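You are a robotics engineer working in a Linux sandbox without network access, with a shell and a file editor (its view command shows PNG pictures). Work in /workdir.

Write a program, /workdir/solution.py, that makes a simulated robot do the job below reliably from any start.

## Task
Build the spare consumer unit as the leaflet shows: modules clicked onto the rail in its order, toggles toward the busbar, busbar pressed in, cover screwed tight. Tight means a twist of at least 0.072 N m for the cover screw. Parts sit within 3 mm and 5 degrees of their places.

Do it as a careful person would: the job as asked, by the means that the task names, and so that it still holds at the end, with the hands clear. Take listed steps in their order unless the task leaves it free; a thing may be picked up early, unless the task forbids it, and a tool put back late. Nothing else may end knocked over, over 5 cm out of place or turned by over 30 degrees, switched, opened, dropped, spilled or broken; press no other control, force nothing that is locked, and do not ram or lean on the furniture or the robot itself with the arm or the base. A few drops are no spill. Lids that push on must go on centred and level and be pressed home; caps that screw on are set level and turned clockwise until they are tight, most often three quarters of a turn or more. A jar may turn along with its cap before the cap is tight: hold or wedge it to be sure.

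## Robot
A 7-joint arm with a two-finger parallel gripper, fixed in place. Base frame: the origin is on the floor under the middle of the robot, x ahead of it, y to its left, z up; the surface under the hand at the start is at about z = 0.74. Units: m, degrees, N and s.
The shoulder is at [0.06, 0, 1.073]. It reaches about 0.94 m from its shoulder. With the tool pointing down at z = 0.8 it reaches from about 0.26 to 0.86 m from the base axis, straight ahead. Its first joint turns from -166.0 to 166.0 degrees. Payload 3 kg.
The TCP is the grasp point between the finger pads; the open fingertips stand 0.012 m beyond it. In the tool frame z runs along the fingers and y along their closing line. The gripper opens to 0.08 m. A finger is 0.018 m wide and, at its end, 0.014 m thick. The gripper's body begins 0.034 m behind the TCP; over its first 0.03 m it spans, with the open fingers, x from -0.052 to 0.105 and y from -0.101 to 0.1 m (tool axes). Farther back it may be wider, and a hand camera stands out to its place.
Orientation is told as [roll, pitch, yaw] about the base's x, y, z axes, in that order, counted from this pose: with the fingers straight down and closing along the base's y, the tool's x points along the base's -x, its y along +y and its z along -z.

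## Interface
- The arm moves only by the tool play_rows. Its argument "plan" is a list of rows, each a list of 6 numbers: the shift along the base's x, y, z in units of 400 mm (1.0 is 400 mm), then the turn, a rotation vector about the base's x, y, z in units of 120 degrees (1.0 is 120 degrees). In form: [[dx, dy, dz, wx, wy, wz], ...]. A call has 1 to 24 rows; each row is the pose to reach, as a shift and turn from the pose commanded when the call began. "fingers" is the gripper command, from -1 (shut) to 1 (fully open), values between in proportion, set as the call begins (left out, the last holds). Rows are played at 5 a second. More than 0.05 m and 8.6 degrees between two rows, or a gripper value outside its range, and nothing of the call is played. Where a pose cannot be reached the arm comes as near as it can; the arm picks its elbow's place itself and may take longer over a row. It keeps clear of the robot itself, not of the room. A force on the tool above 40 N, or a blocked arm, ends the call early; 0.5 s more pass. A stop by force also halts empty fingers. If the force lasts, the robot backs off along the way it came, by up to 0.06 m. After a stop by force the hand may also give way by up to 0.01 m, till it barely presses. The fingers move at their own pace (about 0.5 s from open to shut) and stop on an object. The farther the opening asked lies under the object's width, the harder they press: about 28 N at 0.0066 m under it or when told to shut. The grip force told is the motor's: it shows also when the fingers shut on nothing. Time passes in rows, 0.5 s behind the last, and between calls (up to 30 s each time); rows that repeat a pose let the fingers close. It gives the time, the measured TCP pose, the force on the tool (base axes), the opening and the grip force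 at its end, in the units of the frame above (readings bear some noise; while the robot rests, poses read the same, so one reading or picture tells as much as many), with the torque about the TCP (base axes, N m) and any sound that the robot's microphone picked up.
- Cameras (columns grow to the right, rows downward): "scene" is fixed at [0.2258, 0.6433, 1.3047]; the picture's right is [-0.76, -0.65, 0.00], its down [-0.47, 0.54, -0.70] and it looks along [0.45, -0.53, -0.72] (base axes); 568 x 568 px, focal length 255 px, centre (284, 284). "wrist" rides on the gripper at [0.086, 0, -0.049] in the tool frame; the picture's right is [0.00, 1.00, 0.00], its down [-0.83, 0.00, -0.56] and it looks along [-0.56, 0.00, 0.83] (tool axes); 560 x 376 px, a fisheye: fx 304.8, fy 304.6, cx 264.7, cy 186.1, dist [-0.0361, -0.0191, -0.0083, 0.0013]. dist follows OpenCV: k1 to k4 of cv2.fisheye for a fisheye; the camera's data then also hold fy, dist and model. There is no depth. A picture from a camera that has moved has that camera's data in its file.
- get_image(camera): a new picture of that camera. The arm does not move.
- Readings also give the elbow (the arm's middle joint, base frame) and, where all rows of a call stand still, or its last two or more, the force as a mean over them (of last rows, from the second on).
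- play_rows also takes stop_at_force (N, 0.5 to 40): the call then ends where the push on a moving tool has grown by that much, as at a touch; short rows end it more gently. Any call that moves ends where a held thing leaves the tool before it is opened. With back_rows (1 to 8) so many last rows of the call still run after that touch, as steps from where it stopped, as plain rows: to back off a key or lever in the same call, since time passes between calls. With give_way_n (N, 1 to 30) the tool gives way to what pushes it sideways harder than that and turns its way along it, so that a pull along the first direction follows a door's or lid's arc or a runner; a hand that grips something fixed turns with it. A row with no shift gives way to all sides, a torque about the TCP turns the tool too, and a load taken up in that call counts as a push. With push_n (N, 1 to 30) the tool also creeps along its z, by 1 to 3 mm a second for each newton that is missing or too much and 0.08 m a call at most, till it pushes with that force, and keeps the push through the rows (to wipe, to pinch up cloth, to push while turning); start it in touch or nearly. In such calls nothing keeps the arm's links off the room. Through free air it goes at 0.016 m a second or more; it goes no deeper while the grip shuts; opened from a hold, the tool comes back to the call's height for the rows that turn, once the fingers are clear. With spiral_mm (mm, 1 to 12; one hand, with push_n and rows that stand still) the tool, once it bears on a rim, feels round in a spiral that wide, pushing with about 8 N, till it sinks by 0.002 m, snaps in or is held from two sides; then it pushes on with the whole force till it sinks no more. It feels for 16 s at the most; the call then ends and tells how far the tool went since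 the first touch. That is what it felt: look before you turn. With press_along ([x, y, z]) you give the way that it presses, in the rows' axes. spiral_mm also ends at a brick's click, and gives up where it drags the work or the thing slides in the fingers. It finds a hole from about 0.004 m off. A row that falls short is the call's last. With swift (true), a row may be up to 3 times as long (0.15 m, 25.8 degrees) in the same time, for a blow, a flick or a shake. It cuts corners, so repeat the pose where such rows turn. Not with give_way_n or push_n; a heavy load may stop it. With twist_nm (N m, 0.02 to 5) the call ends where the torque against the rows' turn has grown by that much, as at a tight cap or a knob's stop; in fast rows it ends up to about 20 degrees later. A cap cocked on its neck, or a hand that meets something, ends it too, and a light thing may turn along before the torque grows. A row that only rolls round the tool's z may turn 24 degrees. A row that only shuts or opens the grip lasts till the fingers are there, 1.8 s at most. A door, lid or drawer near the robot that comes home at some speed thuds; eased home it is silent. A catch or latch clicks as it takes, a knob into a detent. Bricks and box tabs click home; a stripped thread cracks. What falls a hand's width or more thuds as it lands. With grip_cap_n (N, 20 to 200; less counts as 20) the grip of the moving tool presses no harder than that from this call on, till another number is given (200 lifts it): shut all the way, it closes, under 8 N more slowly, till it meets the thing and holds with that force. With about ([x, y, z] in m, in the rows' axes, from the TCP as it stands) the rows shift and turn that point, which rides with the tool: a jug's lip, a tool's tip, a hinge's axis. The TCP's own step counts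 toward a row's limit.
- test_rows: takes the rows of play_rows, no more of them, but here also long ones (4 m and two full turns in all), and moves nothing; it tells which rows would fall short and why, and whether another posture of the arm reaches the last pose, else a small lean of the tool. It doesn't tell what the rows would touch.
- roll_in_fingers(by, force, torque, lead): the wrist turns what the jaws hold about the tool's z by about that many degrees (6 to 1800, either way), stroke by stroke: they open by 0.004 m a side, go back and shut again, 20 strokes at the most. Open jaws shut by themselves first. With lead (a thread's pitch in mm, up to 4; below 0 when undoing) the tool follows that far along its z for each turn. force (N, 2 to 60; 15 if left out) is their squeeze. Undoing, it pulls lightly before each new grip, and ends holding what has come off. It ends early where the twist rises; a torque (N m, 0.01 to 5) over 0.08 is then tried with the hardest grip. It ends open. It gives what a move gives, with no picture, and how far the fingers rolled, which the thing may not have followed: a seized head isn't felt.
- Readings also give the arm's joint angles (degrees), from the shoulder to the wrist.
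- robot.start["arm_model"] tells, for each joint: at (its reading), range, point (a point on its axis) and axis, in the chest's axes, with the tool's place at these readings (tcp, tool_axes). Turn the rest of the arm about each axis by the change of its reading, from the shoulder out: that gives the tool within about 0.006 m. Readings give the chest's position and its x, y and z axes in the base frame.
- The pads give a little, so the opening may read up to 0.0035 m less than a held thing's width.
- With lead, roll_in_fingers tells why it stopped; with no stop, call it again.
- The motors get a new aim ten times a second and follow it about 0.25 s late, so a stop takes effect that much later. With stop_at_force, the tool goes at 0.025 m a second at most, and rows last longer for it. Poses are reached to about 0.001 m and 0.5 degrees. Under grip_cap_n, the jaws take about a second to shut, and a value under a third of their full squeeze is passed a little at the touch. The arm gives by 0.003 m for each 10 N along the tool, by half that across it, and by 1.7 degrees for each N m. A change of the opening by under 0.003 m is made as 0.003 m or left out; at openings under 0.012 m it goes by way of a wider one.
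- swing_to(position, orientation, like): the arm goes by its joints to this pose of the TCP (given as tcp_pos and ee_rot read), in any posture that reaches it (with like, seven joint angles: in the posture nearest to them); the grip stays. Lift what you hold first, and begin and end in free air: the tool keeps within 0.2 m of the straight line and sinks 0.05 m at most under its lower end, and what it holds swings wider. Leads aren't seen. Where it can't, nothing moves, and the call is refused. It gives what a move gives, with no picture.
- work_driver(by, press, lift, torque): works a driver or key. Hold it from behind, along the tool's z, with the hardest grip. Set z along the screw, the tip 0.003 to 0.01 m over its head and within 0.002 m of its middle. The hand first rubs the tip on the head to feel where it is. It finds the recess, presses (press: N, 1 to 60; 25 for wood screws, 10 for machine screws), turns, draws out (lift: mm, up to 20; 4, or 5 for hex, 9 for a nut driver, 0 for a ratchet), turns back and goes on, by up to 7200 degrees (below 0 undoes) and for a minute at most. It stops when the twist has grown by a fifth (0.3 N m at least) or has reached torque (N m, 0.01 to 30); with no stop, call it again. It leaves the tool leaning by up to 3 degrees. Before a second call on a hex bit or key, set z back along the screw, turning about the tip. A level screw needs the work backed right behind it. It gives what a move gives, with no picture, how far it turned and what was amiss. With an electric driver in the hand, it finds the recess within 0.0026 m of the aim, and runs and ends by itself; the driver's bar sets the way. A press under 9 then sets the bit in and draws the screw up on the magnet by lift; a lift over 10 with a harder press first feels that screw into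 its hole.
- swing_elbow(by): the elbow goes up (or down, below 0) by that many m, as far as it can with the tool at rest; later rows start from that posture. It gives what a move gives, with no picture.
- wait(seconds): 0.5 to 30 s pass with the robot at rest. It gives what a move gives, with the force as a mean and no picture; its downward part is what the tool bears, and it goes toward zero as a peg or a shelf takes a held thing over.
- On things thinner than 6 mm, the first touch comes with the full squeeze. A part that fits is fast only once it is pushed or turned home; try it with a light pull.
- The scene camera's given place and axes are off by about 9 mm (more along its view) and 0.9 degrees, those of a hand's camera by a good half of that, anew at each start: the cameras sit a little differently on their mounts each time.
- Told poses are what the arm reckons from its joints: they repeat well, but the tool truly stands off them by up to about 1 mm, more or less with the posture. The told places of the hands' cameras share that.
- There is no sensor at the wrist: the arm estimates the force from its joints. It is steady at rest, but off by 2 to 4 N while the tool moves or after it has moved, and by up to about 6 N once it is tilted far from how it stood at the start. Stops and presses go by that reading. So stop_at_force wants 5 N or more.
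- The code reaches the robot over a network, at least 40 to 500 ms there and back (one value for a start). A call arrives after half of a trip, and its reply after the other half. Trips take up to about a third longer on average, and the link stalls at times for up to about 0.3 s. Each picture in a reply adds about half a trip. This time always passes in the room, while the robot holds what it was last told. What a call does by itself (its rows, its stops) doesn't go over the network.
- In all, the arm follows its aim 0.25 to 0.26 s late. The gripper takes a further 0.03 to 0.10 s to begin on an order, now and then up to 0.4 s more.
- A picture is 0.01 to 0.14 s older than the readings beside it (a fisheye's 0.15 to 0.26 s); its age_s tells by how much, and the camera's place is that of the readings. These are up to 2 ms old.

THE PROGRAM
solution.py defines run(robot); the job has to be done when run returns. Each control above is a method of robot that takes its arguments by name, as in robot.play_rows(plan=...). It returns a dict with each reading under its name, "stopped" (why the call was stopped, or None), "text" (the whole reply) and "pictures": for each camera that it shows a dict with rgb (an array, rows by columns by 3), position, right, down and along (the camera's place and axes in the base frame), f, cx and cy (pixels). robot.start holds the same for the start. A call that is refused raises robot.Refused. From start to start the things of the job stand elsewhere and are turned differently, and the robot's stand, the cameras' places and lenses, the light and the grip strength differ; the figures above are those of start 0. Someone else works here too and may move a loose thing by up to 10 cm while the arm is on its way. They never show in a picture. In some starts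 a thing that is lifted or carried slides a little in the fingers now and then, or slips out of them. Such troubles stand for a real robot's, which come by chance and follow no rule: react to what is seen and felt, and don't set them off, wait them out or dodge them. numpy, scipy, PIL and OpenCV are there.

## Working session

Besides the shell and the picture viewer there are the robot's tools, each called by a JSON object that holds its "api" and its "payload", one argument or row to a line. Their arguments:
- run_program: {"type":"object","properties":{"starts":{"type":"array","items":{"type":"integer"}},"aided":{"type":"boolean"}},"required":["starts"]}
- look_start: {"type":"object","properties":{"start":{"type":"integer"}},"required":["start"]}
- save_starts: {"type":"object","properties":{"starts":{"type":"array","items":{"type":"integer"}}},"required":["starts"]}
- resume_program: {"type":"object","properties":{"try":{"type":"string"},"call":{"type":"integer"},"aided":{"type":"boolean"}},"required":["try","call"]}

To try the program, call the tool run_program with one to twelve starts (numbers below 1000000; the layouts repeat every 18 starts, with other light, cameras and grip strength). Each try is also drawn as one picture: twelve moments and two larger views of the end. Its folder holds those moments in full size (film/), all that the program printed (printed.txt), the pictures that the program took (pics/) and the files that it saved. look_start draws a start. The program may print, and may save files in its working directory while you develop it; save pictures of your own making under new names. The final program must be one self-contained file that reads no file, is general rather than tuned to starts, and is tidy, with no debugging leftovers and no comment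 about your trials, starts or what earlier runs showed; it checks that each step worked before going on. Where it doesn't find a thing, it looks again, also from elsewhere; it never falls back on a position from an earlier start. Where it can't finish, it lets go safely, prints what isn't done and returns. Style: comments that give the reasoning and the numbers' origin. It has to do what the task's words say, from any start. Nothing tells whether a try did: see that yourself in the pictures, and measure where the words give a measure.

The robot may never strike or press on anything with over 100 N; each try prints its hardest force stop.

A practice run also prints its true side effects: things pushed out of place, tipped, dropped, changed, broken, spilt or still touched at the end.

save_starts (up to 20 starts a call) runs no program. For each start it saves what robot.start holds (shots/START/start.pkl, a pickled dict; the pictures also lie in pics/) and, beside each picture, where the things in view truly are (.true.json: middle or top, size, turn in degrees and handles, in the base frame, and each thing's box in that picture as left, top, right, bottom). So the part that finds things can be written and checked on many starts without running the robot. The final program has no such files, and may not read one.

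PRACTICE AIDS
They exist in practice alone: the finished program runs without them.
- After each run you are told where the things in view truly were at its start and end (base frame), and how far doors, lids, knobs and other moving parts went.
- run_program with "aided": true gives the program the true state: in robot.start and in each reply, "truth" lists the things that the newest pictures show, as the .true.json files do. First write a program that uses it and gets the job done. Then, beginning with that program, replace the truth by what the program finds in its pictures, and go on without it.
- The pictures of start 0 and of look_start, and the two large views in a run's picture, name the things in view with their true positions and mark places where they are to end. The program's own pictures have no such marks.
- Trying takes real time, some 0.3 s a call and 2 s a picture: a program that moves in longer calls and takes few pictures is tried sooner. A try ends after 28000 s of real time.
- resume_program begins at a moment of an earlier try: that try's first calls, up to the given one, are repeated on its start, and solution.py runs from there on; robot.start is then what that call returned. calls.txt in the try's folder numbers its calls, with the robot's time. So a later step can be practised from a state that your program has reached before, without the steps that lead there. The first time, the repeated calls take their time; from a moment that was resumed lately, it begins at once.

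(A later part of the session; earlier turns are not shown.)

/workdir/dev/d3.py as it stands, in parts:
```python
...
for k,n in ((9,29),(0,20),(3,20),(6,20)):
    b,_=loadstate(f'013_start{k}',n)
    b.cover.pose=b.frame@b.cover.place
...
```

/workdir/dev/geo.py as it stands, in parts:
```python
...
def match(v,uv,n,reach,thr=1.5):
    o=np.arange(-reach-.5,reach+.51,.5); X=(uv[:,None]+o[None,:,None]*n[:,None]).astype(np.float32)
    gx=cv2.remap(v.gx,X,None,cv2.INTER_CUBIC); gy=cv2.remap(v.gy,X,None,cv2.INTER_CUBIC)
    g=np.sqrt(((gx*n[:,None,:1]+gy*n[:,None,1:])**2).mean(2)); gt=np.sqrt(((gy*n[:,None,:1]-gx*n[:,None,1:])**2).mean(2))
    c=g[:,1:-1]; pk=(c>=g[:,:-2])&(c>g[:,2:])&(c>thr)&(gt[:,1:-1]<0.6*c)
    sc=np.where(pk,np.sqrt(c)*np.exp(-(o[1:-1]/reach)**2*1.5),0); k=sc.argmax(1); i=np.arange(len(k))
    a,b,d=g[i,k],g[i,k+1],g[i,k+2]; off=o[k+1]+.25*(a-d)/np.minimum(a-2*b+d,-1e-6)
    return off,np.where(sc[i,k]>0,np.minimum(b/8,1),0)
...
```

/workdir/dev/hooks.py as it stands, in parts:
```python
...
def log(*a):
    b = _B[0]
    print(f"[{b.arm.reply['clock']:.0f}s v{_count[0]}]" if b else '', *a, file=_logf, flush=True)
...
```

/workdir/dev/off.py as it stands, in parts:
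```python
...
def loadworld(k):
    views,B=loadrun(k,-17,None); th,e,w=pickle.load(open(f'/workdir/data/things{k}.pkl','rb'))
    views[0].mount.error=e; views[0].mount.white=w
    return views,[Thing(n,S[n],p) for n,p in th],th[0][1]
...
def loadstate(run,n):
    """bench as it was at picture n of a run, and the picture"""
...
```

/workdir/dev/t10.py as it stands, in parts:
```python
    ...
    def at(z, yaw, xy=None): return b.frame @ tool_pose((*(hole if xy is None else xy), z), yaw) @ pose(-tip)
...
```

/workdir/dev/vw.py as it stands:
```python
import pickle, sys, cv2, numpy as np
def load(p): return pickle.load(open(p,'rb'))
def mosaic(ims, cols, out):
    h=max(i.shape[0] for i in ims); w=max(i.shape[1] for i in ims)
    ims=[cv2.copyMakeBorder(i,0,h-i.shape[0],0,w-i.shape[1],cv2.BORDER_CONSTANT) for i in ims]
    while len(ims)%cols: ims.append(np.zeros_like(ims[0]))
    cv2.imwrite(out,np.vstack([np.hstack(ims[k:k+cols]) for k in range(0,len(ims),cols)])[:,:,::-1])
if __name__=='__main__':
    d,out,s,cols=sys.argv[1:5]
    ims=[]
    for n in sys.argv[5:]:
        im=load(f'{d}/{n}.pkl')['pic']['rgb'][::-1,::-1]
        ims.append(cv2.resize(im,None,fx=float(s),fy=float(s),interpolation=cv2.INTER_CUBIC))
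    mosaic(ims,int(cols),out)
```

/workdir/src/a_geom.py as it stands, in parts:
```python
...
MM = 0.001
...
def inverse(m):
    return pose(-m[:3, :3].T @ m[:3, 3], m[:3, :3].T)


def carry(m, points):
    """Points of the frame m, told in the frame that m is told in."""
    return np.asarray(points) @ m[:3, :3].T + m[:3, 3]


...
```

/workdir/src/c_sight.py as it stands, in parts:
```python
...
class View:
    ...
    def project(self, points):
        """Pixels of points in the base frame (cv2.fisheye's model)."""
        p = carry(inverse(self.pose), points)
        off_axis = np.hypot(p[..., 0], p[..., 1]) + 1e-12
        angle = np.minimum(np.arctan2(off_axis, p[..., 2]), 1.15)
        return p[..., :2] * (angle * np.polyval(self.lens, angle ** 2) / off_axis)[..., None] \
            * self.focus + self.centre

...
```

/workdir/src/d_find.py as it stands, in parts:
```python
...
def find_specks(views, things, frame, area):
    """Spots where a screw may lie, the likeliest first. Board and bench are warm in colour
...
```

```bash
cd /workdir; cat dev/hooks.py dev/t5.py dev/t9.py dev/t10.py dev/off.py dev/v1.py
```

```text
# ---- development hooks
import pickle, time
_count = [0]
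_B = [None]
def _saving_snap(self):
    _B[0] = self
    r = self.arm.listen(self.arm.robot.get_image(camera="wrist")); picture = r["pictures"]["wrist"]
    if r.get('heard'): log('heard in get_image', r['heard'])
    _count[0] += 1
    p = {k: v for k, v in picture.items() if k != 'rgb'}
    p['jpg'] = cv2.imencode('.jpg', np.asarray(picture['rgb']), [cv2.IMWRITE_JPEG_QUALITY, 98, cv2.IMWRITE_JPEG_SAMPLING_FACTOR, cv2.IMWRITE_JPEG_SAMPLING_FACTOR_444])[1]
    pickle.dump(dict(pic=p, tool=self.arm.pose, opening=self.arm.opening, mount=self.mount.error, white=self.mount.white, base=self.base.pose,
                     clock=self.arm.reply['clock'], leaflet=self.leaflet.pose, specks=self.specks,
                     held=self.held and self.loose.index(self.held), in_hand=self.in_hand,
                     things=[(t.name, t.pose, t.mounted) for t in self.loose]), open(f'v{_count[0]:03d}.pkl', 'wb'))
    view = View(picture, self.arm.pose, self.arm.opening, self.mount); view.number = _count[0]
    return view
Bench.snap = _saving_snap
_logf = open('log.txt', 'w')
def log(*a):
    b = _B[0]
    print(f"[{b.arm.reply['clock']:.0f}s v{_count[0]}]" if b else '', *a, file=_logf, flush=True)
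def tell(p, shape=None):
    if p is None: return 'none'
    l = inverse(_B[0].frame) @ p; m = (carry(l, shape.middle) if shape else l[:3, 3]) * 1000
    return f"({m[0]:.1f},{m[1]:.1f},{m[2]:.1f}) up{np.round(l[2,:3],2).tolist()} yaw{bearing(l[:3,0] if abs(l[2,0])<.7 else l[:3,1]):.1f}"
def telltool(p):
    t = inverse(_B[0].frame) @ p
    return f"({t[0,3]*1e3:.1f},{t[1,3]*1e3:.1f},{t[2,3]*1e3:.1f}) y{wrap(tool_yaw(t)):.0f} p{np.degrees(np.arcsin(t[2,0])):.0f}"
def wrapf(owner, name, after):
    f = getattr(owner, name) if owner else globals()[name]
    def g(*a, **k):
        try: r = f(*a, **k)
        except Trouble as e:
            log(name, 'TROUBLE', e); raise
        after(r, *a, **k); return r
    setattr(owner, name, g) if owner else globals().__setitem__(name, g)
def _mv(m, *a):
    log('move', m.part.name, tell(m.start, m.part.shape), telltool(m.start @ m.grip.tool), '->', tell(m.goal, m.part.shape), telltool(m.goal @ m.grip.tool), f'w{m.grip.width*1e3:.0f} cost {m.cost:.1f}', 'FINAL' * m.final)
wrapf(None, 'next_move', _mv)
wrapf(None, 'find', lambda r, t, *a: log('find', t.name, round(r[0], 2), tell(r[1], t.shape)))
_measure = measure
def measure(t, views, *a):
    r = _measure(t, views, *a)
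    if len(views) <= 2 and (len(views) == 2 or r < 0.3): log('  measure', t.name, len(views), round(r, 2), tell(t.pose, t.shape))
    return r
wrapf(Bench, 'review', lambda r, *a: r and log('gone', [t.name for t in r]))
wrapf(Hand, 'take', lambda r, h, *a: log('take', r, 'w', h.arm.opening))
wrapf(Hand, 'feel', lambda r, h, *a, **k: log('  feel', r, tell(h.held_pose) if h.bench.held else telltool(h.arm.pose), 'F', h.arm.force))
_inspect = Hand.inspect
def _ins(h, *a, **k):
    old = h.bench.in_hand
    try: return _inspect(h, *a, **k)
    finally:
        d = h.bench.in_hand @ inverse(old)
        log('inspect', round(getattr(h, 'merit', 0), 2), 'slid', round(getattr(h,'slid',0)*1e3,1), np.round(d[:3, 3] * 1e3, 1), np.round(np.degrees(rotation_between(old, h.bench.in_hand)), 1))
Hand.inspect = _ins
def _play(r, arm, *a, **k):
    extra = [l for l in arm.reply['text'].split('\n') if not l.startswith(('clock','tcp_pos','ee_rot','force:','ft_torque','gripper_width','finger_force','joint','elbow','chest','mean force')) and 'as much as was asked' not in l and not l.startswith('stops so far')]
    if extra: log('    !', ' / '.join(extra)[:300], 'F', arm.force, 'w', arm.opening, 'q', arm.reply['joint angles'] if 'snap' not in extra[0] else '')
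wrapf(Arm, 'play', _play)
wrapf(Arm, 'call', _play)
wrapf(Arm, 'move', lambda *a, **k: None)
wrapf(Hand, 'sighting', lambda r, h, g: r is not None and log('  sighting', round(h.merit, 2), np.round((r @ inverse(h.bench.in_hand))[:3, 3] * 1e3, 1), np.round(np.degrees(rotation_between(h.bench.in_hand, r)), 1)))
wrapf(Hand, 'press', lambda r, h, *a: log('  press', r, tell(h.held_pose) if h.bench.held else telltool(h.arm.pose), 'F', h.arm.force))
def resume(robot, run, n):
    """state of an earlier try at its picture n"""
    start = robot.start
    robot.start = {**pickle.load(open(f"/workdir/shots/{int(run.split('start')[1]) % 18}/start.pkl", 'rb'))}
    arm = Arm(robot); b = Bench(arm); robot.start = start; arm._note(start); arm.aim = arm.pose
    d = pickle.load(open(f'/workdir/runs/{run}/v{n:03d}.pkl', 'rb'))
    b.mount.error = d['mount']; b.mount.white = d['white']; b.base.pose = b.board.pose = d['base']; b.leaflet.pose = d['leaflet']
    for t, (nm, p, m) in zip(b.loose, d['things']): t.pose, t.mounted = p, m
    b.specks = d['specks']; _B[0] = b
    return arm, b, Hand(b)
def _reaches(self, goals):
    try: t = self.robot.test_rows(plan=self._rows(goals))["text"]
    except self.robot.Refused as e: t = 'refused ' + str(e)
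    if 'every row is in reach' not in t: log('    test', telltool(goals[-1]), t[:200].replace('\n', ' / '), np.round(self.reply['joint angles']).tolist())
    return 'every row is in reach' in t
Arm.reaches = _reaches
wrapf(Hand, 'free', lambda *a: log('freed'))
wrapf(Bench, 'travel', lambda r, b, *a: (abs(b.arm.reply['joint angles'][4]) > 90 or abs(b.arm.reply['joint angles'][2]) > 60) and log('    posture', np.round(b.arm.reply['joint angles']).tolist()))
for _n in ('mount_module', 'mount_busbar', 'mount_cover'): wrapf(Job, _n, lambda *a: None)


def run(robot):
    arm = Arm(robot); b = Bench(arm); hand = Hand(b); job = Job(hand)
    try:
        b.get_to_know()
        log('mount', (b.mount.error*1000).round(1), 'base', b.frame[:3,3].round(4), round(b.heading,2), 'leaflet', tell(b.leaflet.pose), 'specks', [np.round(carry(inverse(b.frame), s)*1e3).tolist() for s in b.specks])
        for m in b.modules:
            job.attempt(job.mount_module, m)
            log('MOUNTED', m.name)
        b.look(b.at(z=.05), .25, b.heading, 70)
        job.attempt(job.mount_busbar); log('MOUNTED busbar')
        b.look(b.at(z=.05), .25, b.heading, 70)
        job.attempt(job.mount_cover); log('MOUNTED cover')
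        b.look(b.at(z=.05), .25, b.heading, 70)
    except Trouble as e:
        print('TROUBLE', e)
    print(sum(m.mounted for m in b.loose), 'mounted', 'cpu', round(time.process_time()), 'clock', arm.reply['clock'])
    import resource; print('MB', resource.getrusage(resource.RUSAGE_SELF).ru_maxrss // 1000)


def run(robot):
    arm, b, hand = resume(robot, '013_start9', 29)
    b.cover.pose = b.frame @ b.cover.place; b.cover.mounted = True
    print('w', arm.opening)
    if arm.opening < 0.01: arm.grip(0.014)
    arm.move(shift(z=0.08) @ arm.aim, step=0.02)
    arm.grip(0.05)
    tool = b.frame @ tool_pose((-0.115, -0.215, 0.015), 90, 30)
    b.travel(shift(z=0.05) @ tool)
    print('feel', hand.feel(tool, 8, 0.005)); arm.settle(tool)
    arm.grip(0); print('w', arm.opening, arm.reply['finger_force'])
    arm.move(shift(z=0.12) @ tool, step=0.015)
    T = np.array([-0.1698, -0.1677, 0.006]); L = 0.182
    def on_arc(phi, back=0.0): return b.frame @ tool_pose(T + L * np.array([0, np.sin(np.radians(phi)), np.cos(np.radians(phi))]) + back * Y, 90)
    arm.move(shift(z=0.04) @ on_arc(60, 0.012), step=0.02)
    arm.move(on_arc(60, 0.012), step=0.01)
    print(arm.play([on_arc(phi) for phi in (*range(60, -1, -3), 0, 0)]), arm.opening)
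    arm.move(b.frame @ shift(y=0.01, z=0.1) @ inverse(b.frame) @ arm.aim, step=0.02); b.snap()
    def at(x, y, z): return b.frame @ tool_pose((x, y, z + L), 0)
    arm.move(at(-0.03, POST_Y, 0.11))
    arm.settle(at(-0.03, POST_Y, 0.082)); b.snap()
    print('touch', hand.feel(at(-0.03, POST_Y, 0.06), 5, 0.002), telltool(arm.pose), arm.force); b.snap()
    L = (inverse(b.frame) @ arm.pose)[2, 3] - 0.072
    hand.rise(0.02)
    arm.settle(at(0, POST_Y, 0.072 + 0.009 + 0.005)); b.snap()
    r = arm.call('work_driver', by=720, press=10, lift=4, torque=0.1); print(r['text']); print({k: v for k, v in r.items() if k not in ('text', 'pictures')}); b.snap()
    print(telltool(arm.pose), L)


def find_tip(view, guess):
    angles = np.radians(np.r_[np.arange(-90, 91, 15), [-90, 90] * 4])
    outward = np.stack([np.cos(angles), np.sin(angles), 0 * angles], 1) * MM
    back = np.r_[[4.5] * 13, np.repeat((8, 12, 16, 20), 2)][:, None] * MM * Z
    spots = guess + grid(0.012, 0.0003)
    inside, outside = (np.log(view.sample(view.rgb, view.project(carry(view.tool, spots[:, None] - back + r * outward))).mean(-1) + 4)
                       for r in (1.8, 3.8))
    merit = (outside - inside).mean(1)
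    return merit.max(), spots[merit.argmax()]
def run(robot):
    arm, b, hand = resume(robot, '013_start9', 29)
    tip = np.array([0, 0, 0.1789]); hole = np.array([0, POST_Y])
    def at(z, yaw, xy=None): return b.frame @ tool_pose((*(hole if xy is None else xy), z), yaw) @ pose(-tip)
    def tipz(): return round(carry(inverse(b.frame) @ arm.pose, tip)[2] * 1e3, 2)
    def yaw(): return wrap(tool_yaw(arm.pose) - b.heading)
    mid = arm.reply['joint angles'][6] - arm.joints.limits[6].mean()
    hi, lo = mid + 135, mid - 135
    z = 0.0777
    arm.move(at(0.095, 0), *[at(0.095, a, (-.042, .105)) for a in np.linspace(0, hi, 8)], at(0.08, hi, (-.042, .105)))
    v = b.snap(); m, tip = find_tip(v, tip)
    cover = Thing('c', COVER, b.frame @ b.cover.place)
    print(fit([cover], [v], [Thing('d', DRIVER, v.tool @ pose(tip) @ turn(X, 180))], (4, 3, 2, 1.5, 1.5), RESTING), m, tip)
    hole = carry(inverse(b.frame) @ cover.pose, (0, POST_Y, 0))[:2]; print(hole)
    hand.rise(0.012); arm.move(at(0.09, hi))
    for k in range(11):
        arm.move(at(z + 0.005, hi))
        miss = carry(at(z + 0.005, hi), tip) - carry(arm.pose, tip)
        goal = pose(miss - 0.011 * Z) @ arm.pose
        hand.feel(goal, 6, 0.002); z00 = tipz()
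        start = shift(z=-0.0025) @ arm.aim
        arm.play([start] * 3); z0 = tipz(); f0 = arm.force[2]
        def rolled(a): return start @ pose(tip) @ turn(Z, a) @ pose(-tip) @ shift(z=a / 360 * 0.0008)
        if k == 8:
            out = []; w0 = arm.opening; arm.play([rolled(a) for a in np.arange(1, 9) * 11.25])
            for a in np.arange(96, 271, 6):
                arm.play([rolled(a)] * 2)
                t = arm.reply['ft_torque'][2]; v = b.snap()
                out.append(f"{a:.0f}:v{v.number} {wrap(tool_yaw(arm.pose) - tool_yaw(arm.aim)):.1f}/{tipz():.1f}/{t:.2f}/{arm.force[2]:.0f}/w{arm.opening*1e3:.1f}{arm.reply.get('heard') or ''}")
                if arm.reply.get('heard') or abs(arm.opening - w0) > 0.0013: break
            print(*out, sep='\n'); return
        else:
            s = arm.play([rolled(a) for a in np.arange(1, 25) * 11.25])
            print(k, miss.round(4), z00, z0, f0, tipz(), s, arm.opening); b.snap()
        z = tipz() * MM
        arm.move(shift(z=0.008) @ arm.aim, step=0.003); b.snap()
        arm.play([arm.aim @ turn(Z, -a) for a in np.arange(18, 271, 18)]); b.snap()
    b.snap()
"""offline access to the library and to saved views"""
import glob, pickle, sys, time
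exec(''.join(open(f).read() for f in sorted(glob.glob('/workdir/src/[a-z]_*.py'))))
from vw import mosaic
def loadv(path, mount=None):
    d = pickle.load(open(path, 'rb')); p = dict(d['pic']); p['rgb'] = cv2.imdecode(p['jpg'], 1)
    if mount is None: mount = Mount(); mount.error = d['mount']
    v = View(p, d['tool'], d['opening'], mount); v.d = d; v.raw = p['rgb']; return v
def draw(v, things, sc=1.5, others=(), crop=None, color=(255,0,255)):
    im = cv2.resize(v.raw, None, fx=sc, fy=sc, interpolation=cv2.INTER_CUBIC); U=[]
    for t in things:
        if t.pose is None: continue
        uv = v.outline(t, [o for o in (*others,*things) if o is not t and o.pose is not None])[1]; U.append(uv)
        for u in (uv+.5)*sc-.5: cv2.circle(im,(int(u[0]*16),int(u[1]*16)),9,color,-1,cv2.LINE_AA,4)
    if crop and U and len(U:=np.vstack(U)):
        a=np.maximum(U.min(0)-crop,0)*sc; b=(U.max(0)+crop)*sc; im=im[int(a[1]):int(b[1]),int(a[0]):int(b[0])]
    return np.ascontiguousarray(im[::-1, ::-1])

def loadrun(k, first=-17, last=None):
    fs = sorted(glob.glob(f'/workdir/data/{k}/v*.pkl'))
    d = pickle.load(open(fs[-1], 'rb')); m = Mount(); m.error = d['mount']
    return [loadv(f, m) for f in fs[first:last]], d['base']

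def setwhite(views, B):
    base = Thing('base', BASE, B); w = []
    for v in views:
        px, pa = v.faces(base, ()); w.append(v.sample(v.rgb, v.project(px[pa == 'white'])))
    w = np.vstack(w); w = w[w.max(1) < 248]
    views[0].mount.white = np.median(w / w[:, 1:2], 0) * np.percentile(w[:, 1], 80)
def tell(t, B):
    if t.pose is None: return 'none'
    l = inverse(B) @ t.pose; m = carry(l, t.shape.middle) * 1000
    return f"({m[0]:.1f},{m[1]:.1f},{m[2]:.1f}) up{np.round(l[2,:3],2).tolist()} yaw{bearing(l[:3,0] if abs(l[2,0])<.7 else l[:3,1]):.0f}"

S={n:module_shape(*a) for n,a in dict(red=(1,'red','black'),green=(1,'green','black'),blue=(1,'blue','black'),yellow=(1,'yellow','black'),main=(2,'white','red'),safety=(2,'grey','black'),blank=(1,'black',None)).items()}
S.update(cover=COVER,driver=DRIVER,busbar=BUSBAR,base=BASE,board=BOARD,leaflet=LEAFLET,screw=SCREW)
def loadworld(k):
    views,B=loadrun(k,-17,None); th,e,w=pickle.load(open(f'/workdir/data/things{k}.pkl','rb'))
    views[0].mount.error=e; views[0].mount.white=w
    return views,[Thing(n,S[n],p) for n,p in th],th[0][1]
def joints(k): return Joints(pickle.load(open(f'/workdir/shots/{k}/start.pkl','rb')))
def tellmove(m,B,shape):
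    if m is None: return None
    def one(p):
        t=inverse(B)@p@m.grip.tool
        return f"{tell(Thing('',shape,p),B)} tool yaw {wrap(tool_yaw(t)):.0f} pitch {np.degrees(np.arcsin(t[2,0])):.0f}"
    return f"{one(m.start)} -> {one(m.goal)} w{m.grip.width*1000:.0f} {'FINAL' if m.final else ''}"

class FakeArm:
    def __init__(s,k=0):
        s.robot=type('R',(),{})(); s.robot.start=pickle.load(open(f'/workdir/shots/{k}/start.pkl','rb'))
        s.joints=Joints(s.robot.start); s.pose=s.aim=read_pose(s.robot.start); s.opening=.08; s.reply=s.robot.start
def loadstate(run,n):
    """bench as it was at picture n of a run, and the picture"""
    k=int(run.split('start')[1])%18
    d=pickle.load(open(f'/workdir/runs/{run}/v{n:03d}.pkl','rb'))
    b=Bench(FakeArm(k)); b.mount.error=d['mount']; b.mount.white=d['white']; b.base.pose=b.board.pose=d['base']; b.leaflet.pose=d['leaflet']
    for t,(nm,p,m) in zip(b.loose,d['things']): t.pose,t.mounted=p,m
    b.specks=d['specks']; b.in_hand=d['in_hand']; b.arm.pose=b.arm.aim=d['tool']; b.arm.opening=d['opening']
    if d['held'] is not None: b.held=b.loose[d['held']]
    return b,loadv(f'/workdir/runs/{run}/v{n:03d}.pkl',b.mount)
# ./o v1.py RUN cols scale n...   plain pictures
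from off import *
run,cols,sc=sys.argv[1],int(sys.argv[2]),float(sys.argv[3])
ims=[]
for n in sys.argv[4:]:
    v=loadv(f'/workdir/runs/{run}/v{int(n):03d}.pkl'); im=np.ascontiguousarray(cv2.resize(v.raw,None,fx=sc,fy=sc,interpolation=cv2.INTER_AREA if sc<1 else cv2.INTER_CUBIC)[::-1,::-1])
    cv2.putText(im,n,(5,20),0,.7,(0,255,0),2); ims.append(im)
mosaic(ims,cols,'/workdir/pics/a.png')
```

View /workdir/start0/pics/000_scene.png

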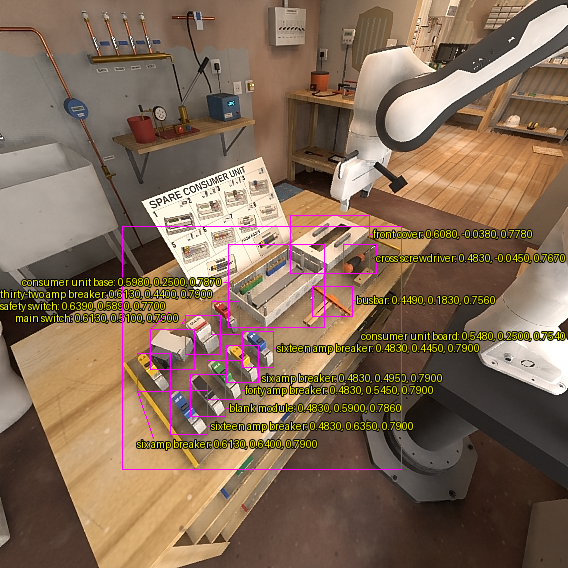

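```bash
cd /workdir; ls runs | tr '\n' ' '; ls shots; python3 - <<'E'
import json,glob
f=sorted(glob.glob('shots/0/pics/*true.json')+glob.glob('shots/0/*true.json'))
print(f)
d=json.load(open(f[0]))
for t in (d if isinstance(d,list) else d.get('things',d)): print(str(t)[:260])
E
```

```text
002_start0 003_start10 004_start10 005_start1 006_start0 006_start2 006_start3 006_start4 006_start5 006_start6 006_start7 006_start8 006_start9 007_start10 007_start11 007_start12 007_start13 007_start14 007_start15 007_start16 007_start17 008_start1 008_start11 008_start13 008_start3 009_start13 010_start4 011_start11 011_start13 011_start3 011_start6 012_start11 012_start13 012_start3 012_start6 013_start0 013_start2 013_start3 013_start5 013_start6 013_start9 014_start9 015_start9 016_start9 017_start9 018_start9 019_start9 020_start9 021_start9 022_start9 023_start9 024_start9 025_start9 026_start9 027_start9 028_start9 029_start9 030_start9 031_start9 0
1
10
11
12
13
14
15
16
17
2
3
4
5
6
7
8
9
['shots/0/pics/000_scene.true.json', 'shots/0/pics/000_wrist.true.json']
{'name': 'front cover', 'centre': [0.608, -0.038, 0.778], 'size': [0.263, 0.157, 0.052], 'yaw': -90.0, 'tilt': 0, 'foot_top_z': [0.752, 0.804], 'box': [290, 215, 369, 273]}
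{'name': 'main switch', 'centre': [0.613, 0.51, 0.79], 'size': [0.036, 0.084, 0.076], 'yaw': -90.0, 'tilt': 0, 'foot_top_z': [0.752, 0.828], 'box': [185, 315, 220, 354]}
{'name': 'safety switch', 'centre': [0.639, 0.589, 0.77], 'size': [0.036, 0.084, 0.076], 'yaw': 49.0, 'tilt': 90, 'foot_top_z': [0.752, 0.787], 'box': [150, 329, 194, 369]}
{'name': 'forty amp breaker', 'centre': [0.483, 0.545, 0.79], 'size': [0.018, 0.084, 0.076], 'yaw': -90.0, 'tilt': 0, 'foot_top_z': [0.752, 0.828], 'box': [207, 360, 241, 399]}
{'name': 'thirty-two amp breaker', 'centre': [0.613, 0.44, 0.79], 'size': [0.018, 0.084, 0.076], 'yaw': -90.0, 'tilt': 0, 'foot_top_z': [0.752, 0.828], 'box': [211, 301, 239, 334]}
{'name': 'sixteen amp breaker', 'centre': [0.483, 0.635, 0.79], 'size': [0.018, 0.084, 0.076], 'yaw': -90.0, 'tilt': 0, 'foot_top_z': [0.752, 0.828], 'box': [170, 390, 207, 434]}
{'name': 'sixteen amp breaker', 'centre': [0.483, 0.445, 0.79], 'size': [0.018, 0.084, 0.076], 'yaw': -90.0, 'tilt': 0, 'foot_top_z': [0.752, 0.828], 'box': [242, 331, 273, 367]}
{'name': 'six amp breaker', 'centre': [0.483, 0.495, 0.79], 'size': [0.018, 0.084, 0.076], 'yaw': -90.0, 'tilt': 0, 'foot_top_z': [0.752, 0.828], 'box': [226, 345, 258, 382]}
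{'name': 'six amp breaker', 'centre': [0.613, 0.64, 0.79], 'size': [0.018, 0.084, 0.076], 'yaw': -90.0, 'tilt': 0, 'foot_top_z': [0.752, 0.828], 'box': [137, 353, 170, 391]}
{'name': 'blank module', 'centre': [0.483, 0.59, 0.786], 'size': [0.018, 0.084, 0.068], 'yaw': -90.0, 'tilt': 0, 'foot_top_z': [0.752, 0.82], 'box': [190, 374, 225, 416]}
{'name': 'busbar', 'centre': [0.449, 0.183, 0.756], 'size': [0.14, 0.009, 0.026], 'yaw': -6.0, 'tilt': 90, 'foot_top_z': [0.752, 0.761], 'box': [312, 286, 352, 316]}
{'name': 'cover screw', 'centre': [0.495, 0.212, 0.756], 'size': [0.009, 0.009, 0.018], 'yaw': -102.0, 'tilt': 79, 'foot_top_z': [0.749, 0.762]}
{'name': 'cover screw', 'centre': [0.446, -0.074, 0.756], 'size': [0.009, 0.009, 0.018], 'yaw': 173.0, 'tilt': 79, 'foot_top_z': [0.749, 0.762]}
{'name': 'cross screwdriver', 'centre': [0.483, -0.045, 0.767], 'size': [0.204, 0.034, 0.031], 'yaw': -90.0, 'tilt': 0, 'foot_top_z': [0.752, 0.783], 'handles': [[0.483, 0.011, 0.767]], 'box': [343, 244, 376, 273]}
{'name': 'consumer unit board', 'centre': [0.548, 0.25, 0.754], 'size': [0.86, 0.296, 0.028], 'yaw': -90.0, 'tilt': 0, 'foot_top_z': [0.74, 0.768], 'box': [122, 226, 401, 469]}
{'name': 'consumer unit base', 'centre': [0.598, 0.25, 0.787], 'size': [0.256, 0.15, 0.07], 'yaw': -90.0, 'tilt': 0, 'foot_top_z': [0.752, 0.821], 'box': [228, 244, 324, 327]}
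```

```bash
cd /workdir; cat > dev/w1.py <<'E'
import json,glob,numpy as np
for k in range(18):
    d=json.load(open(f'/workdir/shots/{k}/pics/000_scene.true.json')); d=d if isinstance(d,list) else d['things']
    b=[t for t in d if t['name']=='consumer unit base'][0]
    a=np.radians(b['yaw']+90); R=np.array([[np.cos(a),np.sin(a)],[-np.sin(a),np.cos(a)]]); o=np.array(b['centre'][:2]); z0=b['foot_top_z'][0]
    def loc(t): return f"({', '.join(str(int(round(v))) for v in (*(R@(np.array(t['centre'][:2])-o)*1e3),(t['centre'][2]-z0)*1e3))}) y{(t['yaw']-b['yaw']-90+180)%360-180:.0f} t{t['tilt']}"
    print(k,'robot',(R@-o).round(2),'|',*[f"S{loc(t)}" for t in d if t['name']=='cover screw'],'| C',*[loc(t) for t in d if t['name']=='front cover'],'| B',*[loc(t) for t in d if t['name']=='busbar'])
E
./o w1.py; cat dev/t6.py dev/t7.py dev/t8.py dev/s3.py
```

```text
0 robot [-0.6  -0.25] | S(-103, -38, 4) y-102 t79 S(-152, -324, 4) y173 t79 | C (10, -288, 26) y-90 t0 | B (-149, -67, 4) y-6 t90
1 robot [-0.65 -0.15] | S(-134, 124, 4) y-174 t79 | C (11, -288, 26) y-90 t0 | B (-147, -95, 4) y-28 t90


def run(robot):
    arm = Arm(robot); b = Bench(arm)
    b.find_board()
    for pitch in (0, -25, -35, -40, -45, -50):
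        t = tool_pose(b.at(-.047, .009, .16), b.heading, pitch)
        try: arm.move(t)
        except Trouble as e: print(e)
        arm.play([arm.aim] * 5)
        q, e = arm.joints.solve([t])
        print(pitch, np.round(arm.reply['joint angles']).tolist(), 'mine', q[0].round().tolist(), np.round(gap(arm.pose, t), 4), arm.force)
    r = robot.test_rows(plan=[[0, 0, 0, 0, -.2, 0]]); print(r['text'][:400], list(r))


def run(robot):
    import os
    k = int(os.getcwd().split('start')[-1].split('/')[0]) if 'start' in os.getcwd() else -1
    print(os.getcwd())
    arm = Arm(robot); b = Bench(arm); hand = Hand(b); job = Job(hand)
    try:
        b.get_to_know()
        log('specks', [np.round(carry(inverse(b.frame), s)*1e3).tolist() for s in b.specks])
        holder = [b.at(-0.1698, y, 0.018) for y in (-0.233, -0.1872)]
        inholder = [s for s in b.specks if min(np.linalg.norm(s - h) for h in holder) < 0.008]
        if inholder:
            job.attempt(job.mount_cover); log('MOUNTED cover')
        for s in holder if inholder else b.specks[:5]:
            for yaw, dip in ((0, 80), (70, 60)):
                try:
                    b.look(s, 0.14, bearing(s) + yaw, dip); log('speck', np.round(carry(inverse(b.frame), s)*1e3).tolist())
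                except NoWay: pass
        b.look(b.at(-0.1, -0.2), .25, b.heading, 70)
    except Trouble as e:
        print('TROUBLE', e)


def run(robot):
    arm, b, hand = resume(robot, '013_start9', 29)
    def tool(a, e=0.0, z=0.0005): return pose(b.at(0, POST_Y, 0.072 + FINGERTIP + z)) @ turn(Z, b.heading + a) @ shift(y=e) @ tool_pose((0, 0, 0), 90)
    OPEN = 0.013 / 0.04 - 1
    for z, e, cap in ((2.5, 0, 200), (3.5, 0, 200), (4.5, 0, 200), (5.5, 0, 200), (6.5, 0, 200), (2.5, 0, 20)):
        arm.play([arm.aim], fingers=OPEN, grip_cap_n=cap); arm.aim = arm.pose
        arm.settle(tool(0, z=z * MM, e=e * MM)); arm.grip(0); p0, f0, w, g = arm.pose, arm.force, arm.opening, arm.reply['finger_force']; out = []
        for k in range(12):
            s = arm.play([shift(z=-0.002) @ arm.aim] * 3)
            d, f = (p0 - arm.pose)[2, 3] / MM, (arm.force - f0)[2]
            out.append(f"{d:.1f}:{f:.0f}")
            if s or d > 1.2 or f > 30: break
        print(z, e, telltool(p0), w, g, *out, s or '')
        arm.play([arm.pose] * 2)
    arm.play([arm.aim], fingers=OPEN); arm.aim = arm.pose
    hand.rise(0.02)
from off import *
v=loadv('/workdir/runs/014_start9/v004.pkl'); v2=loadv('/workdir/runs/014_start9/v002.pkl'); ims=[]
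for v in (v,v2):
    u=v.project(carry(v.tool,[(0,0,.010)]))[0]; sc=5
    c=cv2.getRectSubPix(v.raw,(150,130),tuple(map(float,u))); c=np.clip((c/255.)**.6*300,0,255).astype(np.uint8); c=cv2.resize(c,None,fx=sc,fy=sc,interpolation=cv2.INTER_CUBIC)
    for z,col in ((9.1,(0,255,0)),(12.3,(255,0,255))):
        for s in (1,-1):
            h=v.d['opening']/2
            P=np.array([(x*MM,s*(h+y*MM),z*MM) for x,y in ((9,14),(9,0),(-9,0))])
            q=(v.project(carry(v.tool,P))-u+(75,65))*sc
            cv2.polylines(c,[np.int32(q)],False,col,1)
    ims.append(c[::-1,::-1])
mosaic(ims,2,'/workdir/pics/a.png')Traceback (most recent call last):
  File "/workdir/dev/w1.py", line 4, in <module>
    b=[t for t in d if t['name']=='consumer unit base'][0]
      ~~~~~~~~~~~~~~~~~~~~~~~~~~~~~~~~~~~~~~~~~~~~~~~~~^^^
IndexError: list index out of range
```

```bash
cd /workdir; cat > dev/w1.py <<'E'
import json,glob,numpy as np
for k in range(18):
    d=[]
    for f in sorted(glob.glob(f'/workdir/shots/{k}/pics/000_*.true.json')):
        e=json.load(open(f)); d+=[t for t in (e if isinstance(e,list) else e['things']) if not any(t['name']==u['name'] and t['centre']==u['centre'] for u in d)]
    bs=[t for t in d if t['name']=='consumer unit base']
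    if bs: b=bs[0]; o=np.array(b['centre'][:2]); z0=b['foot_top_z'][0]; yaw=b['yaw']
    else:
        bs=[t for t in d if t['name']=='consumer unit board']
        if not bs: print(k,'no base',[t['name'] for t in d]); continue
        b=bs[0]; yaw=b['yaw']; a=np.radians(yaw+90); o=np.array(b['centre'][:2])+.05*np.array([np.cos(a),np.sin(a)]); z0=b['foot_top_z'][0]+.012
    a=np.radians(yaw+90); R=np.array([[np.cos(a),np.sin(a)],[-np.sin(a),np.cos(a)]])
    def loc(t): return f"({','.join(str(int(round(v))) for v in (*(R@(np.array(t['centre'][:2])-o)*1e3),(t['centre'][2]-z0)*1e3))}) y{(t['yaw']-yaw-90+180)%360-180:.0f} t{t['tilt']}"
    print(k,'robot',(R@-o).round(2),'|',*[f"S{loc(t)}" for t in d if t['name']=='cover screw'],'| C',*[loc(t) for t in d if t['name']=='front cover'],'| B',*[loc(t) for t in d if t['name']=='busbar'])
E
./o w1.py; ls runs/013_start2 | head -50 | tr '\n' ' '; ls data | tr '\n' ' '
```

```text
0 robot [-0.6  -0.25] | S(-103,-38,4) y-102 t79 S(-152,-324,4) y173 t79 | C (10,-288,26) y-90 t0 | B (-149,-67,4) y-6 t90
1 robot [-0.65 -0.15] | S(-134,124,4) y-174 t79 | C (11,-288,26) y-90 t0 | B (-147,-95,4) y-28 t90
2 robot [-0.6 -0.1] | | C (10,-288,26) y-90 t0 | B (-203,277,1) y-90 t144
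3 no base ['front cover', 'main switch', 'safety switch', 'forty amp breaker', 'thirty-two amp breaker', 'sixteen amp breaker', 'sixteen amp breaker', 'six amp breaker', 'six amp breaker', 'blank module', 'busbar', 'cover screw', 'cover screw', 'cross screwdriver']
4 robot [-0.6 -0.1] | | C (11,-288,26) y-90 t0 | B (-171,85,4) y-25 t90
5 no base ['front cover', 'main switch', 'safety switch', 'forty amp breaker', 'thirty-two amp breaker', 'sixteen amp breaker', 'sixteen amp breaker', 'six amp breaker', 'six amp breaker', 'blank module', 'busbar', 'cover screw', 'cover screw', 'cross screwdriver']
6 no base ['front cover', 'main switch', 'safety switch', 'forty amp breaker', 'thirty-two amp breaker', 'sixteen amp breaker', 'sixteen amp breaker', 'six amp breaker', 'six amp breaker', 'blank module', 'busbar', 'cover screw']
7 robot [-0.65 -0.15] | S(-111,-39,4) y-124 t79 S(-189,-336,4) y-167 t79 | C (11,-288,26) y-90 t0 | B (-170,-127,4) y-20 t90
8 robot [-0.65 -0.15] | S(-136,-125,3) y-166 t80 | C (11,-288,26) y-90 t0 | B (-208,48,1) y73 t71
9 robot [-0.7 -0.1] | S(-110,14,4) y131 t79 | C (11,-288,26) y-90 t0 | B (-189,-21,4) y-85 t90
10 robot [-0.6 -0.2] | S(-178,-1,4) y148 t79 S(-170,-233,11) y-90 t0 | C (10,-288,26) y-90 t0 | B (-159,107,4) y-62 t90
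11 no base ['front cover', 'main switch', 'safety switch', 'forty amp breaker', 'thirty-two amp breaker', 'sixteen amp breaker', 'sixteen amp breaker', 'six amp breaker', 'six amp breaker', 'blank module', 'busbar']
12 no base ['front cover', 'main switch', 'safety switch', 'forty amp breaker', 'thirty-two amp breaker', 'sixteen amp breaker', 'sixteen amp breaker', 'six amp breaker', 'six amp breaker', 'blank module', 'busbar']
13 no base ['front cover', 'main switch', 'safety switch', 'forty amp breaker', 'thirty-two amp breaker', 'sixteen amp breaker', 'sixteen amp breaker', 'six amp breaker', 'six amp breaker', 'blank module', 'busbar']
14 robot [-0.6  -0.15] | | C (10,-288,26) y-90 t0 | B (-173,70,4) y1 t90
15 no base ['front cover', 'main switch', 'safety switch', 'forty amp breaker', 'thirty-two amp breaker', 'sixteen amp breaker', 'sixteen amp breaker', 'six amp breaker', 'six amp breaker', 'blank module', 'busbar']
16 robot [-0.6  -0.15] | S(-168,-65,4) y153 t79 S(-216,-306,-9) y-83 t80 | C (27,-284,26) y-92 t0 | B (-186,37,4) y61 t90
17 robot [-0.75  0.05] | | C (10,-288,26) y-90 t0 | B (-187,104,4) y99 t90
calls.txt film film.png log.txt pics printed.txt solution.py v001.pkl v002.pkl v003.pkl v004.pkl v005.pkl v006.pkl v007.pkl v008.pkl v009.pkl v010.pkl v011.pkl v012.pkl v013.pkl v014.pkl v015.pkl v016.pkl v017.pkl v018.pkl v019.pkl v020.pkl v021.pkl v022.pkl v023.pkl v024.pkl 0 1 10 11 12 13 14 15 16 17 2 3 4 5 6 7 8 9 things0.pkl things1.pkl things10.pkl things11.pkl things12.pkl things13.pkl things15.pkl things16.pkl things17.pkl things2.pkl things3.pkl things4.pkl things5.pkl things6.pkl things7.pkl things8.pkl things9.pkl 
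```

```bash
cd /workdir; export OMP_NUM_THREADS=1; cat > dev/w2.py <<'E'
from off import *
import json
for k in range(18):
    try: views,things,B=loadworld(k)
    except Exception as e: print(k,e); continue
    things=[t for t in things if t.pose is not None]
    sp=find_specks(views,things,B,(-0.24,0.16,-0.52,0.52))
    tr=[]
    for f in sorted(glob.glob(f'/workdir/shots/{k}/pics/000_*.true.json')):
        e=json.load(open(f)); tr+=[(tuple(np.round(carry(inverse(B),t['centre'])*1e3).astype(int).tolist()),t['tilt']) for t in (e if isinstance(e,list) else e['things']) if t['name']=='cover screw']
    print(k,np.round(carry(inverse(B),(0,0,0))[:2],2),[tuple(np.round(carry(inverse(B),s)*1e3).astype(int).tolist()) for s in sp],'TRUE',set(tr))
E
./o w2.py; cat runs/013_start2/printed.txt | tail -30
```

```text
0 [-0.6  -0.25] [(-103, -33, 4), (-147, -325, 4), (-118, 207, 4), (-232, 350, -8), (0, 416, 4), (-145, 417, 4), (-136, 207, 4), (-103, 207, 4)] TRUE {((-152, -325, 4), 79), ((-103, -38, 4), 79)}
1 [-0.65 -0.15] [(-130, 123, 4), (-156, -279, 4), (-143, 416, 4), (78, 284, 4), (-28, 332, 4), (-231, 350, -8), (-28, 266, 4), (-28, 389, 4)] TRUE {((-133, 124, 4), 79)}
2 [-0.6 -0.1] [(-165, -306, 4), (105, -78, -8)] TRUE set()
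3 [-0.6 -0.2] [(-120, -60, 4), (-159, -331, 4)] TRUE {((-163, -327, 3), 79), ((-115, -57, 3), 79)}
4 [-0.6 -0.1] [(-173, -61, 4), (-155, -280, 4), (0, 416, 4), (-151, 413, 4), (-99, 417, 4), (-132, 417, 4)] TRUE set()
5 [-0.6 -0.2] [(-147, 144, 4), (159, 239, -8), (-198, -277, 4), (-132, 146, 4), (-154, 414, 4)] TRUE {((-202, -278, -4), 21), ((-140, 145, 3), 79)}
6 [-0.6 -0.2] [(110, -195, -8), (-181, -280, 4)] TRUE {((105, -195, -3), 127)}
7 [-0.65 -0.15] [(-109, -34, 4), (-185, -334, 4)] TRUE {((-111, -39, 3), 79), ((-189, -336, 3), 79)}
8 [-0.65 -0.15] [(-135, -120, 4), (-139, 414, 4)] TRUE {((-137, -125, 2), 80)}
9 [-0.7 -0.1] [(-108, 9, 4), (-170, -232, 20), (159, 111, -8), (-100, 207, 4), (39, 251, 4), (-144, 416, 4), (-28, 338, 4), (-28, 321, 4)] TRUE {((-111, 14, 3), 79)}
10 [-0.6 -0.2] [(-175, -4, 4), (-169, -232, 20), (-153, 416, 4), (92, 288, 4)] TRUE {((-170, -233, 10), 0), ((-178, -1, 3), 79)}
11 [-0.65 -0.1 ] [(-171, 39, 4), (-147, 417, 4), (-7, 416, 4), (-105, 207, 4), (-120, 207, 4), (-141, 207, 4), (-207, -294, -8), (159, 158, -8)] TRUE set()
12 [-0.65 -0.25] [(-118, 32, 4), (-156, -283, 4), (-28, 327, 4), (-28, 270, 4), (-28, 389, 4), (-28, 344, 4)] TRUE set()
13 [-0.7 -0.1] [(-90, -171, 4), (-150, -330, 4), (-144, 414, 4), (-78, 414, 4)] TRUE set()
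14 [Errno 2] No such file or directory: '/workdir/data/things14.pkl'
15 [-0.65 -0.1 ] [(-168, -289, 4), (-135, -160, 4), (-147, 416, 4)] TRUE set()
16 [-0.6  -0.15] [(-165, -69, 4), (-145, 416, 4), (-222, -306, -8), (-28, 333, 4), (-6, 417, 4), (-28, 317, 4), (-28, 269, 4)] TRUE {((-214, -307, -9), 80), ((-167, -65, 4), 79)}
17 [-0.75  0.05] [(-96, -72, 4), (-183, -271, 4), (-145, 416, 4), (-76, 416, 4), (41, 339, 4), (-28, 267, 4), (159, 210, -8), (23, 317, 4)] TRUE set()
/workdir/runs/013_start2
```

```bash
cd /workdir; export OMP_NUM_THREADS=1; for k in 0 2 3 5 6 9; do echo == $k; grep -h speck runs/013_start$k/log.txt | tr '\n' ' '; echo; done; cat dev/s1.py dev/s2.py dev/vw.py
```

```text
== 0
[88s v19] specks [[-103.0, -33.0, 4.0], [-147.0, -325.0, 4.0], [-120.0, 207.0, 4.0], [-232.0, 350.0, -8.0], [0.0, 416.0, 4.0], [-145.0, 417.0, 4.0], [-138.0, 207.0, 4.0], [-103.0, 207.0, 4.0]] [122s v20] speck [-103.0, -33.0, 4.0] [127s v21] speck [-103.0, -33.0, 4.0] [134s v22] speck [-147.0, -325.0, 4.0] [139s v23] speck [-147.0, -325.0, 4.0] [145s v24] speck [-120.0, 207.0, 4.0] [149s v25] speck [-120.0, 207.0, 4.0] [153s v26] speck [-232.0, 350.0, -8.0] [158s v27] speck [-232.0, 350.0, -8.0] [164s v28] speck [0.0, 416.0, 4.0] [168s v29] speck [0.0, 416.0, 4.0] 
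== 2
[83s v19] specks [[-165.0, -307.0, 4.0], [105.0, -78.0, -8.0]] [117s v20] speck [-165.0, -307.0, 4.0] [122s v21] speck [-165.0, -307.0, 4.0] [127s v22] speck [105.0, -78.0, -8.0] [130s v23] speck [105.0, -78.0, -8.0] 
== 3
[73s v19] specks [[-120.0, -60.0, 4.0], [-159.0, -331.0, 4.0]] [106s v20] speck [-120.0, -60.0, 4.0] [111s v21] speck [-120.0, -60.0, 4.0] [117s v22] speck [-159.0, -331.0, 4.0] [121s v23] speck [-159.0, -331.0, 4.0] 
== 5
[68s v19] specks [[-147.0, 144.0, 4.0], [-202.0, -280.0, -8.0], [-132.0, 146.0, 4.0], [159.0, 240.0, -8.0], [-16.0, -402.0, 4.0]] [101s v20] speck [-147.0, 144.0, 4.0] [104s v21] speck [-147.0, 144.0, 4.0] [109s v22] speck [-202.0, -280.0, -8.0] [113s v23] speck [-202.0, -280.0, -8.0] [117s v24] speck [-132.0, 146.0, 4.0] [120s v25] speck [-132.0, 146.0, 4.0] [124s v26] speck [159.0, 240.0, -8.0] [126s v27] speck [159.0, 240.0, -8.0] [131s v28] speck [-16.0, -402.0, 4.0] [135s v29] speck [-16.0, -402.0, 4.0] 
== 6
[83s v21] specks [[110.0, -193.0, -8.0], [-182.0, -288.0, 4.0]] [115s v22] speck [110.0, -193.0, -8.0] [118s v23] speck [110.0, -193.0, -8.0] [122s v24] speck [-182.0, -288.0, 4.0] [126s v25] speck [-182.0, -288.0, 4.0] 
== 9
[86s v19] specks [[-108.0, 11.0, 4.0], [-169.0, -232.0, 20.0], [159.0, 111.0, -8.0], [-144.0, 414.0, 4.0], [39.0, 251.0, 4.0], [-109.0, 207.0, 4.0], [39.0, 282.0, 4.0], [50.0, 296.0, 4.0]] [177s v25] speck [-170.0, -233.0, 18.0] [182s v26] speck [-170.0, -233.0, 18.0] [187s v27] speck [-170.0, -187.0, 18.0] [192s v28] speck [-170.0, -187.0, 18.0] 
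from off import *
import re
ims=[]
for run in sys.argv[1:]:
    for l in open(f'/workdir/runs/{run}/log.txt'):
        m=re.match(r'\[\d+s v(\d+)\] speck (\[.*\])',l)
        if m:
            b,v=loadstate(run,int(m[1])); p=b.at(*np.array(eval(m[2]))*MM); u=v.project(p[None])[0].astype(int)
            c=cv2.getRectSubPix(v.raw,(80,80),tuple(map(float,u))); c=cv2.resize(c,None,fx=2,fy=2,interpolation=cv2.INTER_CUBIC)[::-1,::-1].copy()
            cv2.putText(c,f"{run[9:]}:{m[1]}",(2,12),0,.45,(255,0,255),1); ims.append(c)
while len(ims)%10: ims.append(0*ims[0])
cv2.imwrite('/workdir/pics/a.png',np.vstack([np.hstack(ims[i:i+10]) for i in range(0,len(ims),10)])[...,::-1])
from off import *
# crops round the TCP: run n...
run=sys.argv[1]; ims=[]
for n in sys.argv[2:]:
    v=loadv(f'/workdir/runs/{run}/v{int(n):03d}.pkl'); u=v.project(carry(v.tool,[(0,0,.014)]))[0]
    c=cv2.getRectSubPix(v.raw,(160,130),tuple(map(float,u))); c=cv2.resize(c,None,fx=2.4,fy=2.4,interpolation=cv2.INTER_CUBIC)[::-1,::-1].copy()
    cv2.putText(c,n,(2,12),0,.45,(255,0,255),1); ims.append(c)
mosaic(ims,4,'/workdir/pics/a.png')
import pickle, sys, cv2, numpy as np
def load(p): return pickle.load(open(p,'rb'))
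def mosaic(ims, cols, out):
    h=max(i.shape[0] for i in ims); w=max(i.shape[1] for i in ims)
    ims=[cv2.copyMakeBorder(i,0,h-i.shape[0],0,w-i.shape[1],cv2.BORDER_CONSTANT) for i in ims]
    while len(ims)%cols: ims.append(np.zeros_like(ims[0]))
    cv2.imwrite(out,np.vstack([np.hstack(ims[k:k+cols]) for k in range(0,len(ims),cols)])[:,:,::-1])
if __name__=='__main__':
    d,out,s,cols=sys.argv[1:5]
    ims=[]
    for n in sys.argv[5:]:
        im=load(f'{d}/{n}.pkl')['pic']['rgb'][::-1,::-1]
        ims.append(cv2.resize(im,None,fx=float(s),fy=float(s),interpolation=cv2.INTER_CUBIC))
    mosaic(ims,int(cols),out)
```

```bash
cd /workdir; export OMP_NUM_THREADS=1; ./o s1.py 013_start{0,2,3,5,6,9}
```

```text
(no output)
```

View /workdir/pics/a.png

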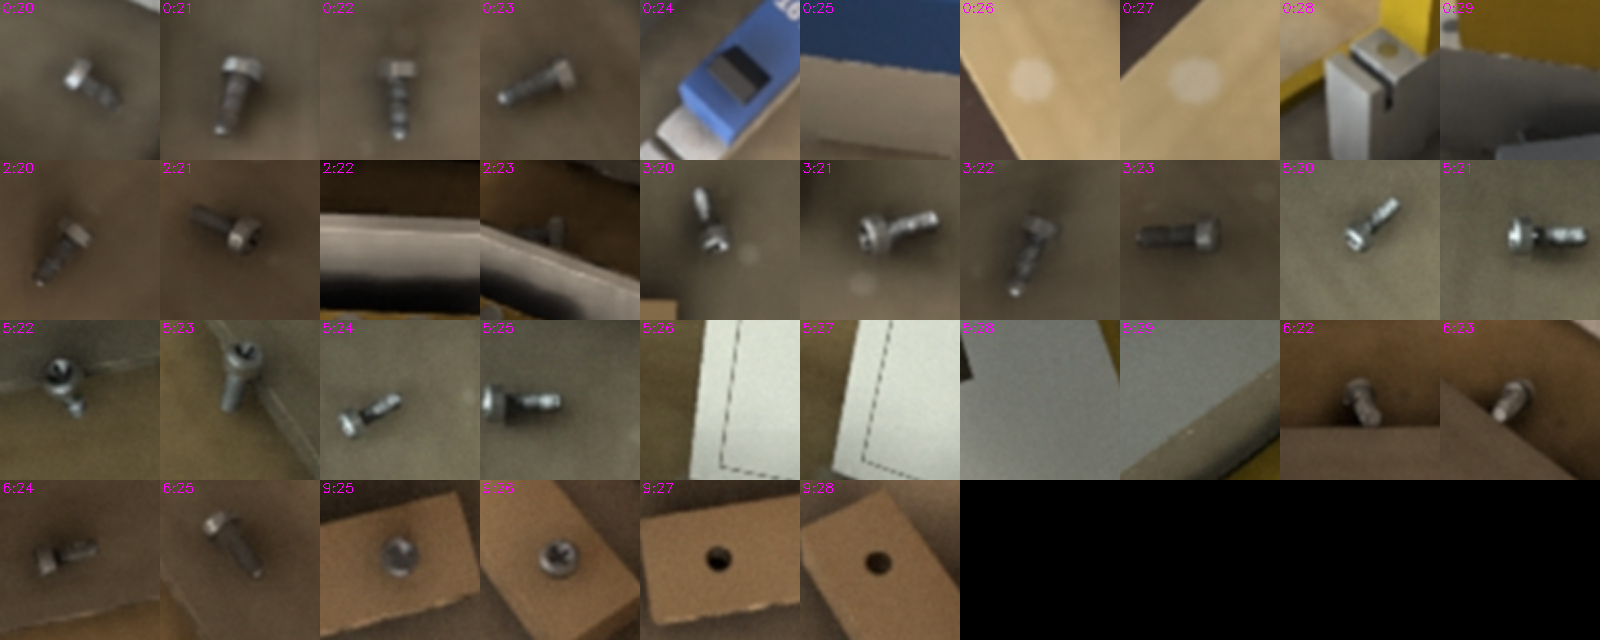

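```bash
cd /workdir; export OMP_NUM_THREADS=1; cat > dev/s4.py <<'E'
from off import *
import re
CASES=[]
for k in (0,2,3,5,6,9):
    run=f'013_start{k}'; rows=[(int(m[1]),eval(m[2])) for l in open(f'/workdir/runs/{run}/log.txt') for m in [re.match(r'\[\d+s v(\d+)\] speck (\[.*\])',l)] if m]
    for i in range(0,len(rows),2): CASES.append((run,rows[i][0],rows[i+1][0],rows[i][1]))
if __name__=='__main__':
  A=[];B=[];C=[]
  for run,n,m,sp in CASES:
    if (run[9:],n) not in (('0',20),('0',22),('2',20),('3',22),('6',22),('6',24),('5',22),('9',25)): continue
    b,v=loadstate(run,m); u=v.project(b.at(*np.array(sp)*MM)[None])[0]
    def crop(im): return cv2.resize(cv2.getRectSubPix(im,(64,64),tuple(map(float,u))),None,fx=3,fy=3,interpolation=cv2.INTER_CUBIC)
    A.append(crop(v.raw)); w=crop(v.warmth); w=np.median(w)-w
    B.append(np.repeat(np.uint8(np.clip(80+w*500,0,255))[...,None],3,2))
    g=crop(np.float32(np.sqrt(((np.float32(v.slopes[0])/64)**2+(np.float32(v.slopes[1])/64)**2).mean(-1))))
    C.append(np.repeat(np.uint8(np.clip(g*35,0,255))[...,None],3,2))
  mosaic(A+B+C,8,'/workdir/pics/a.png')
E
./o s4.py
```

```text
(no output)
```

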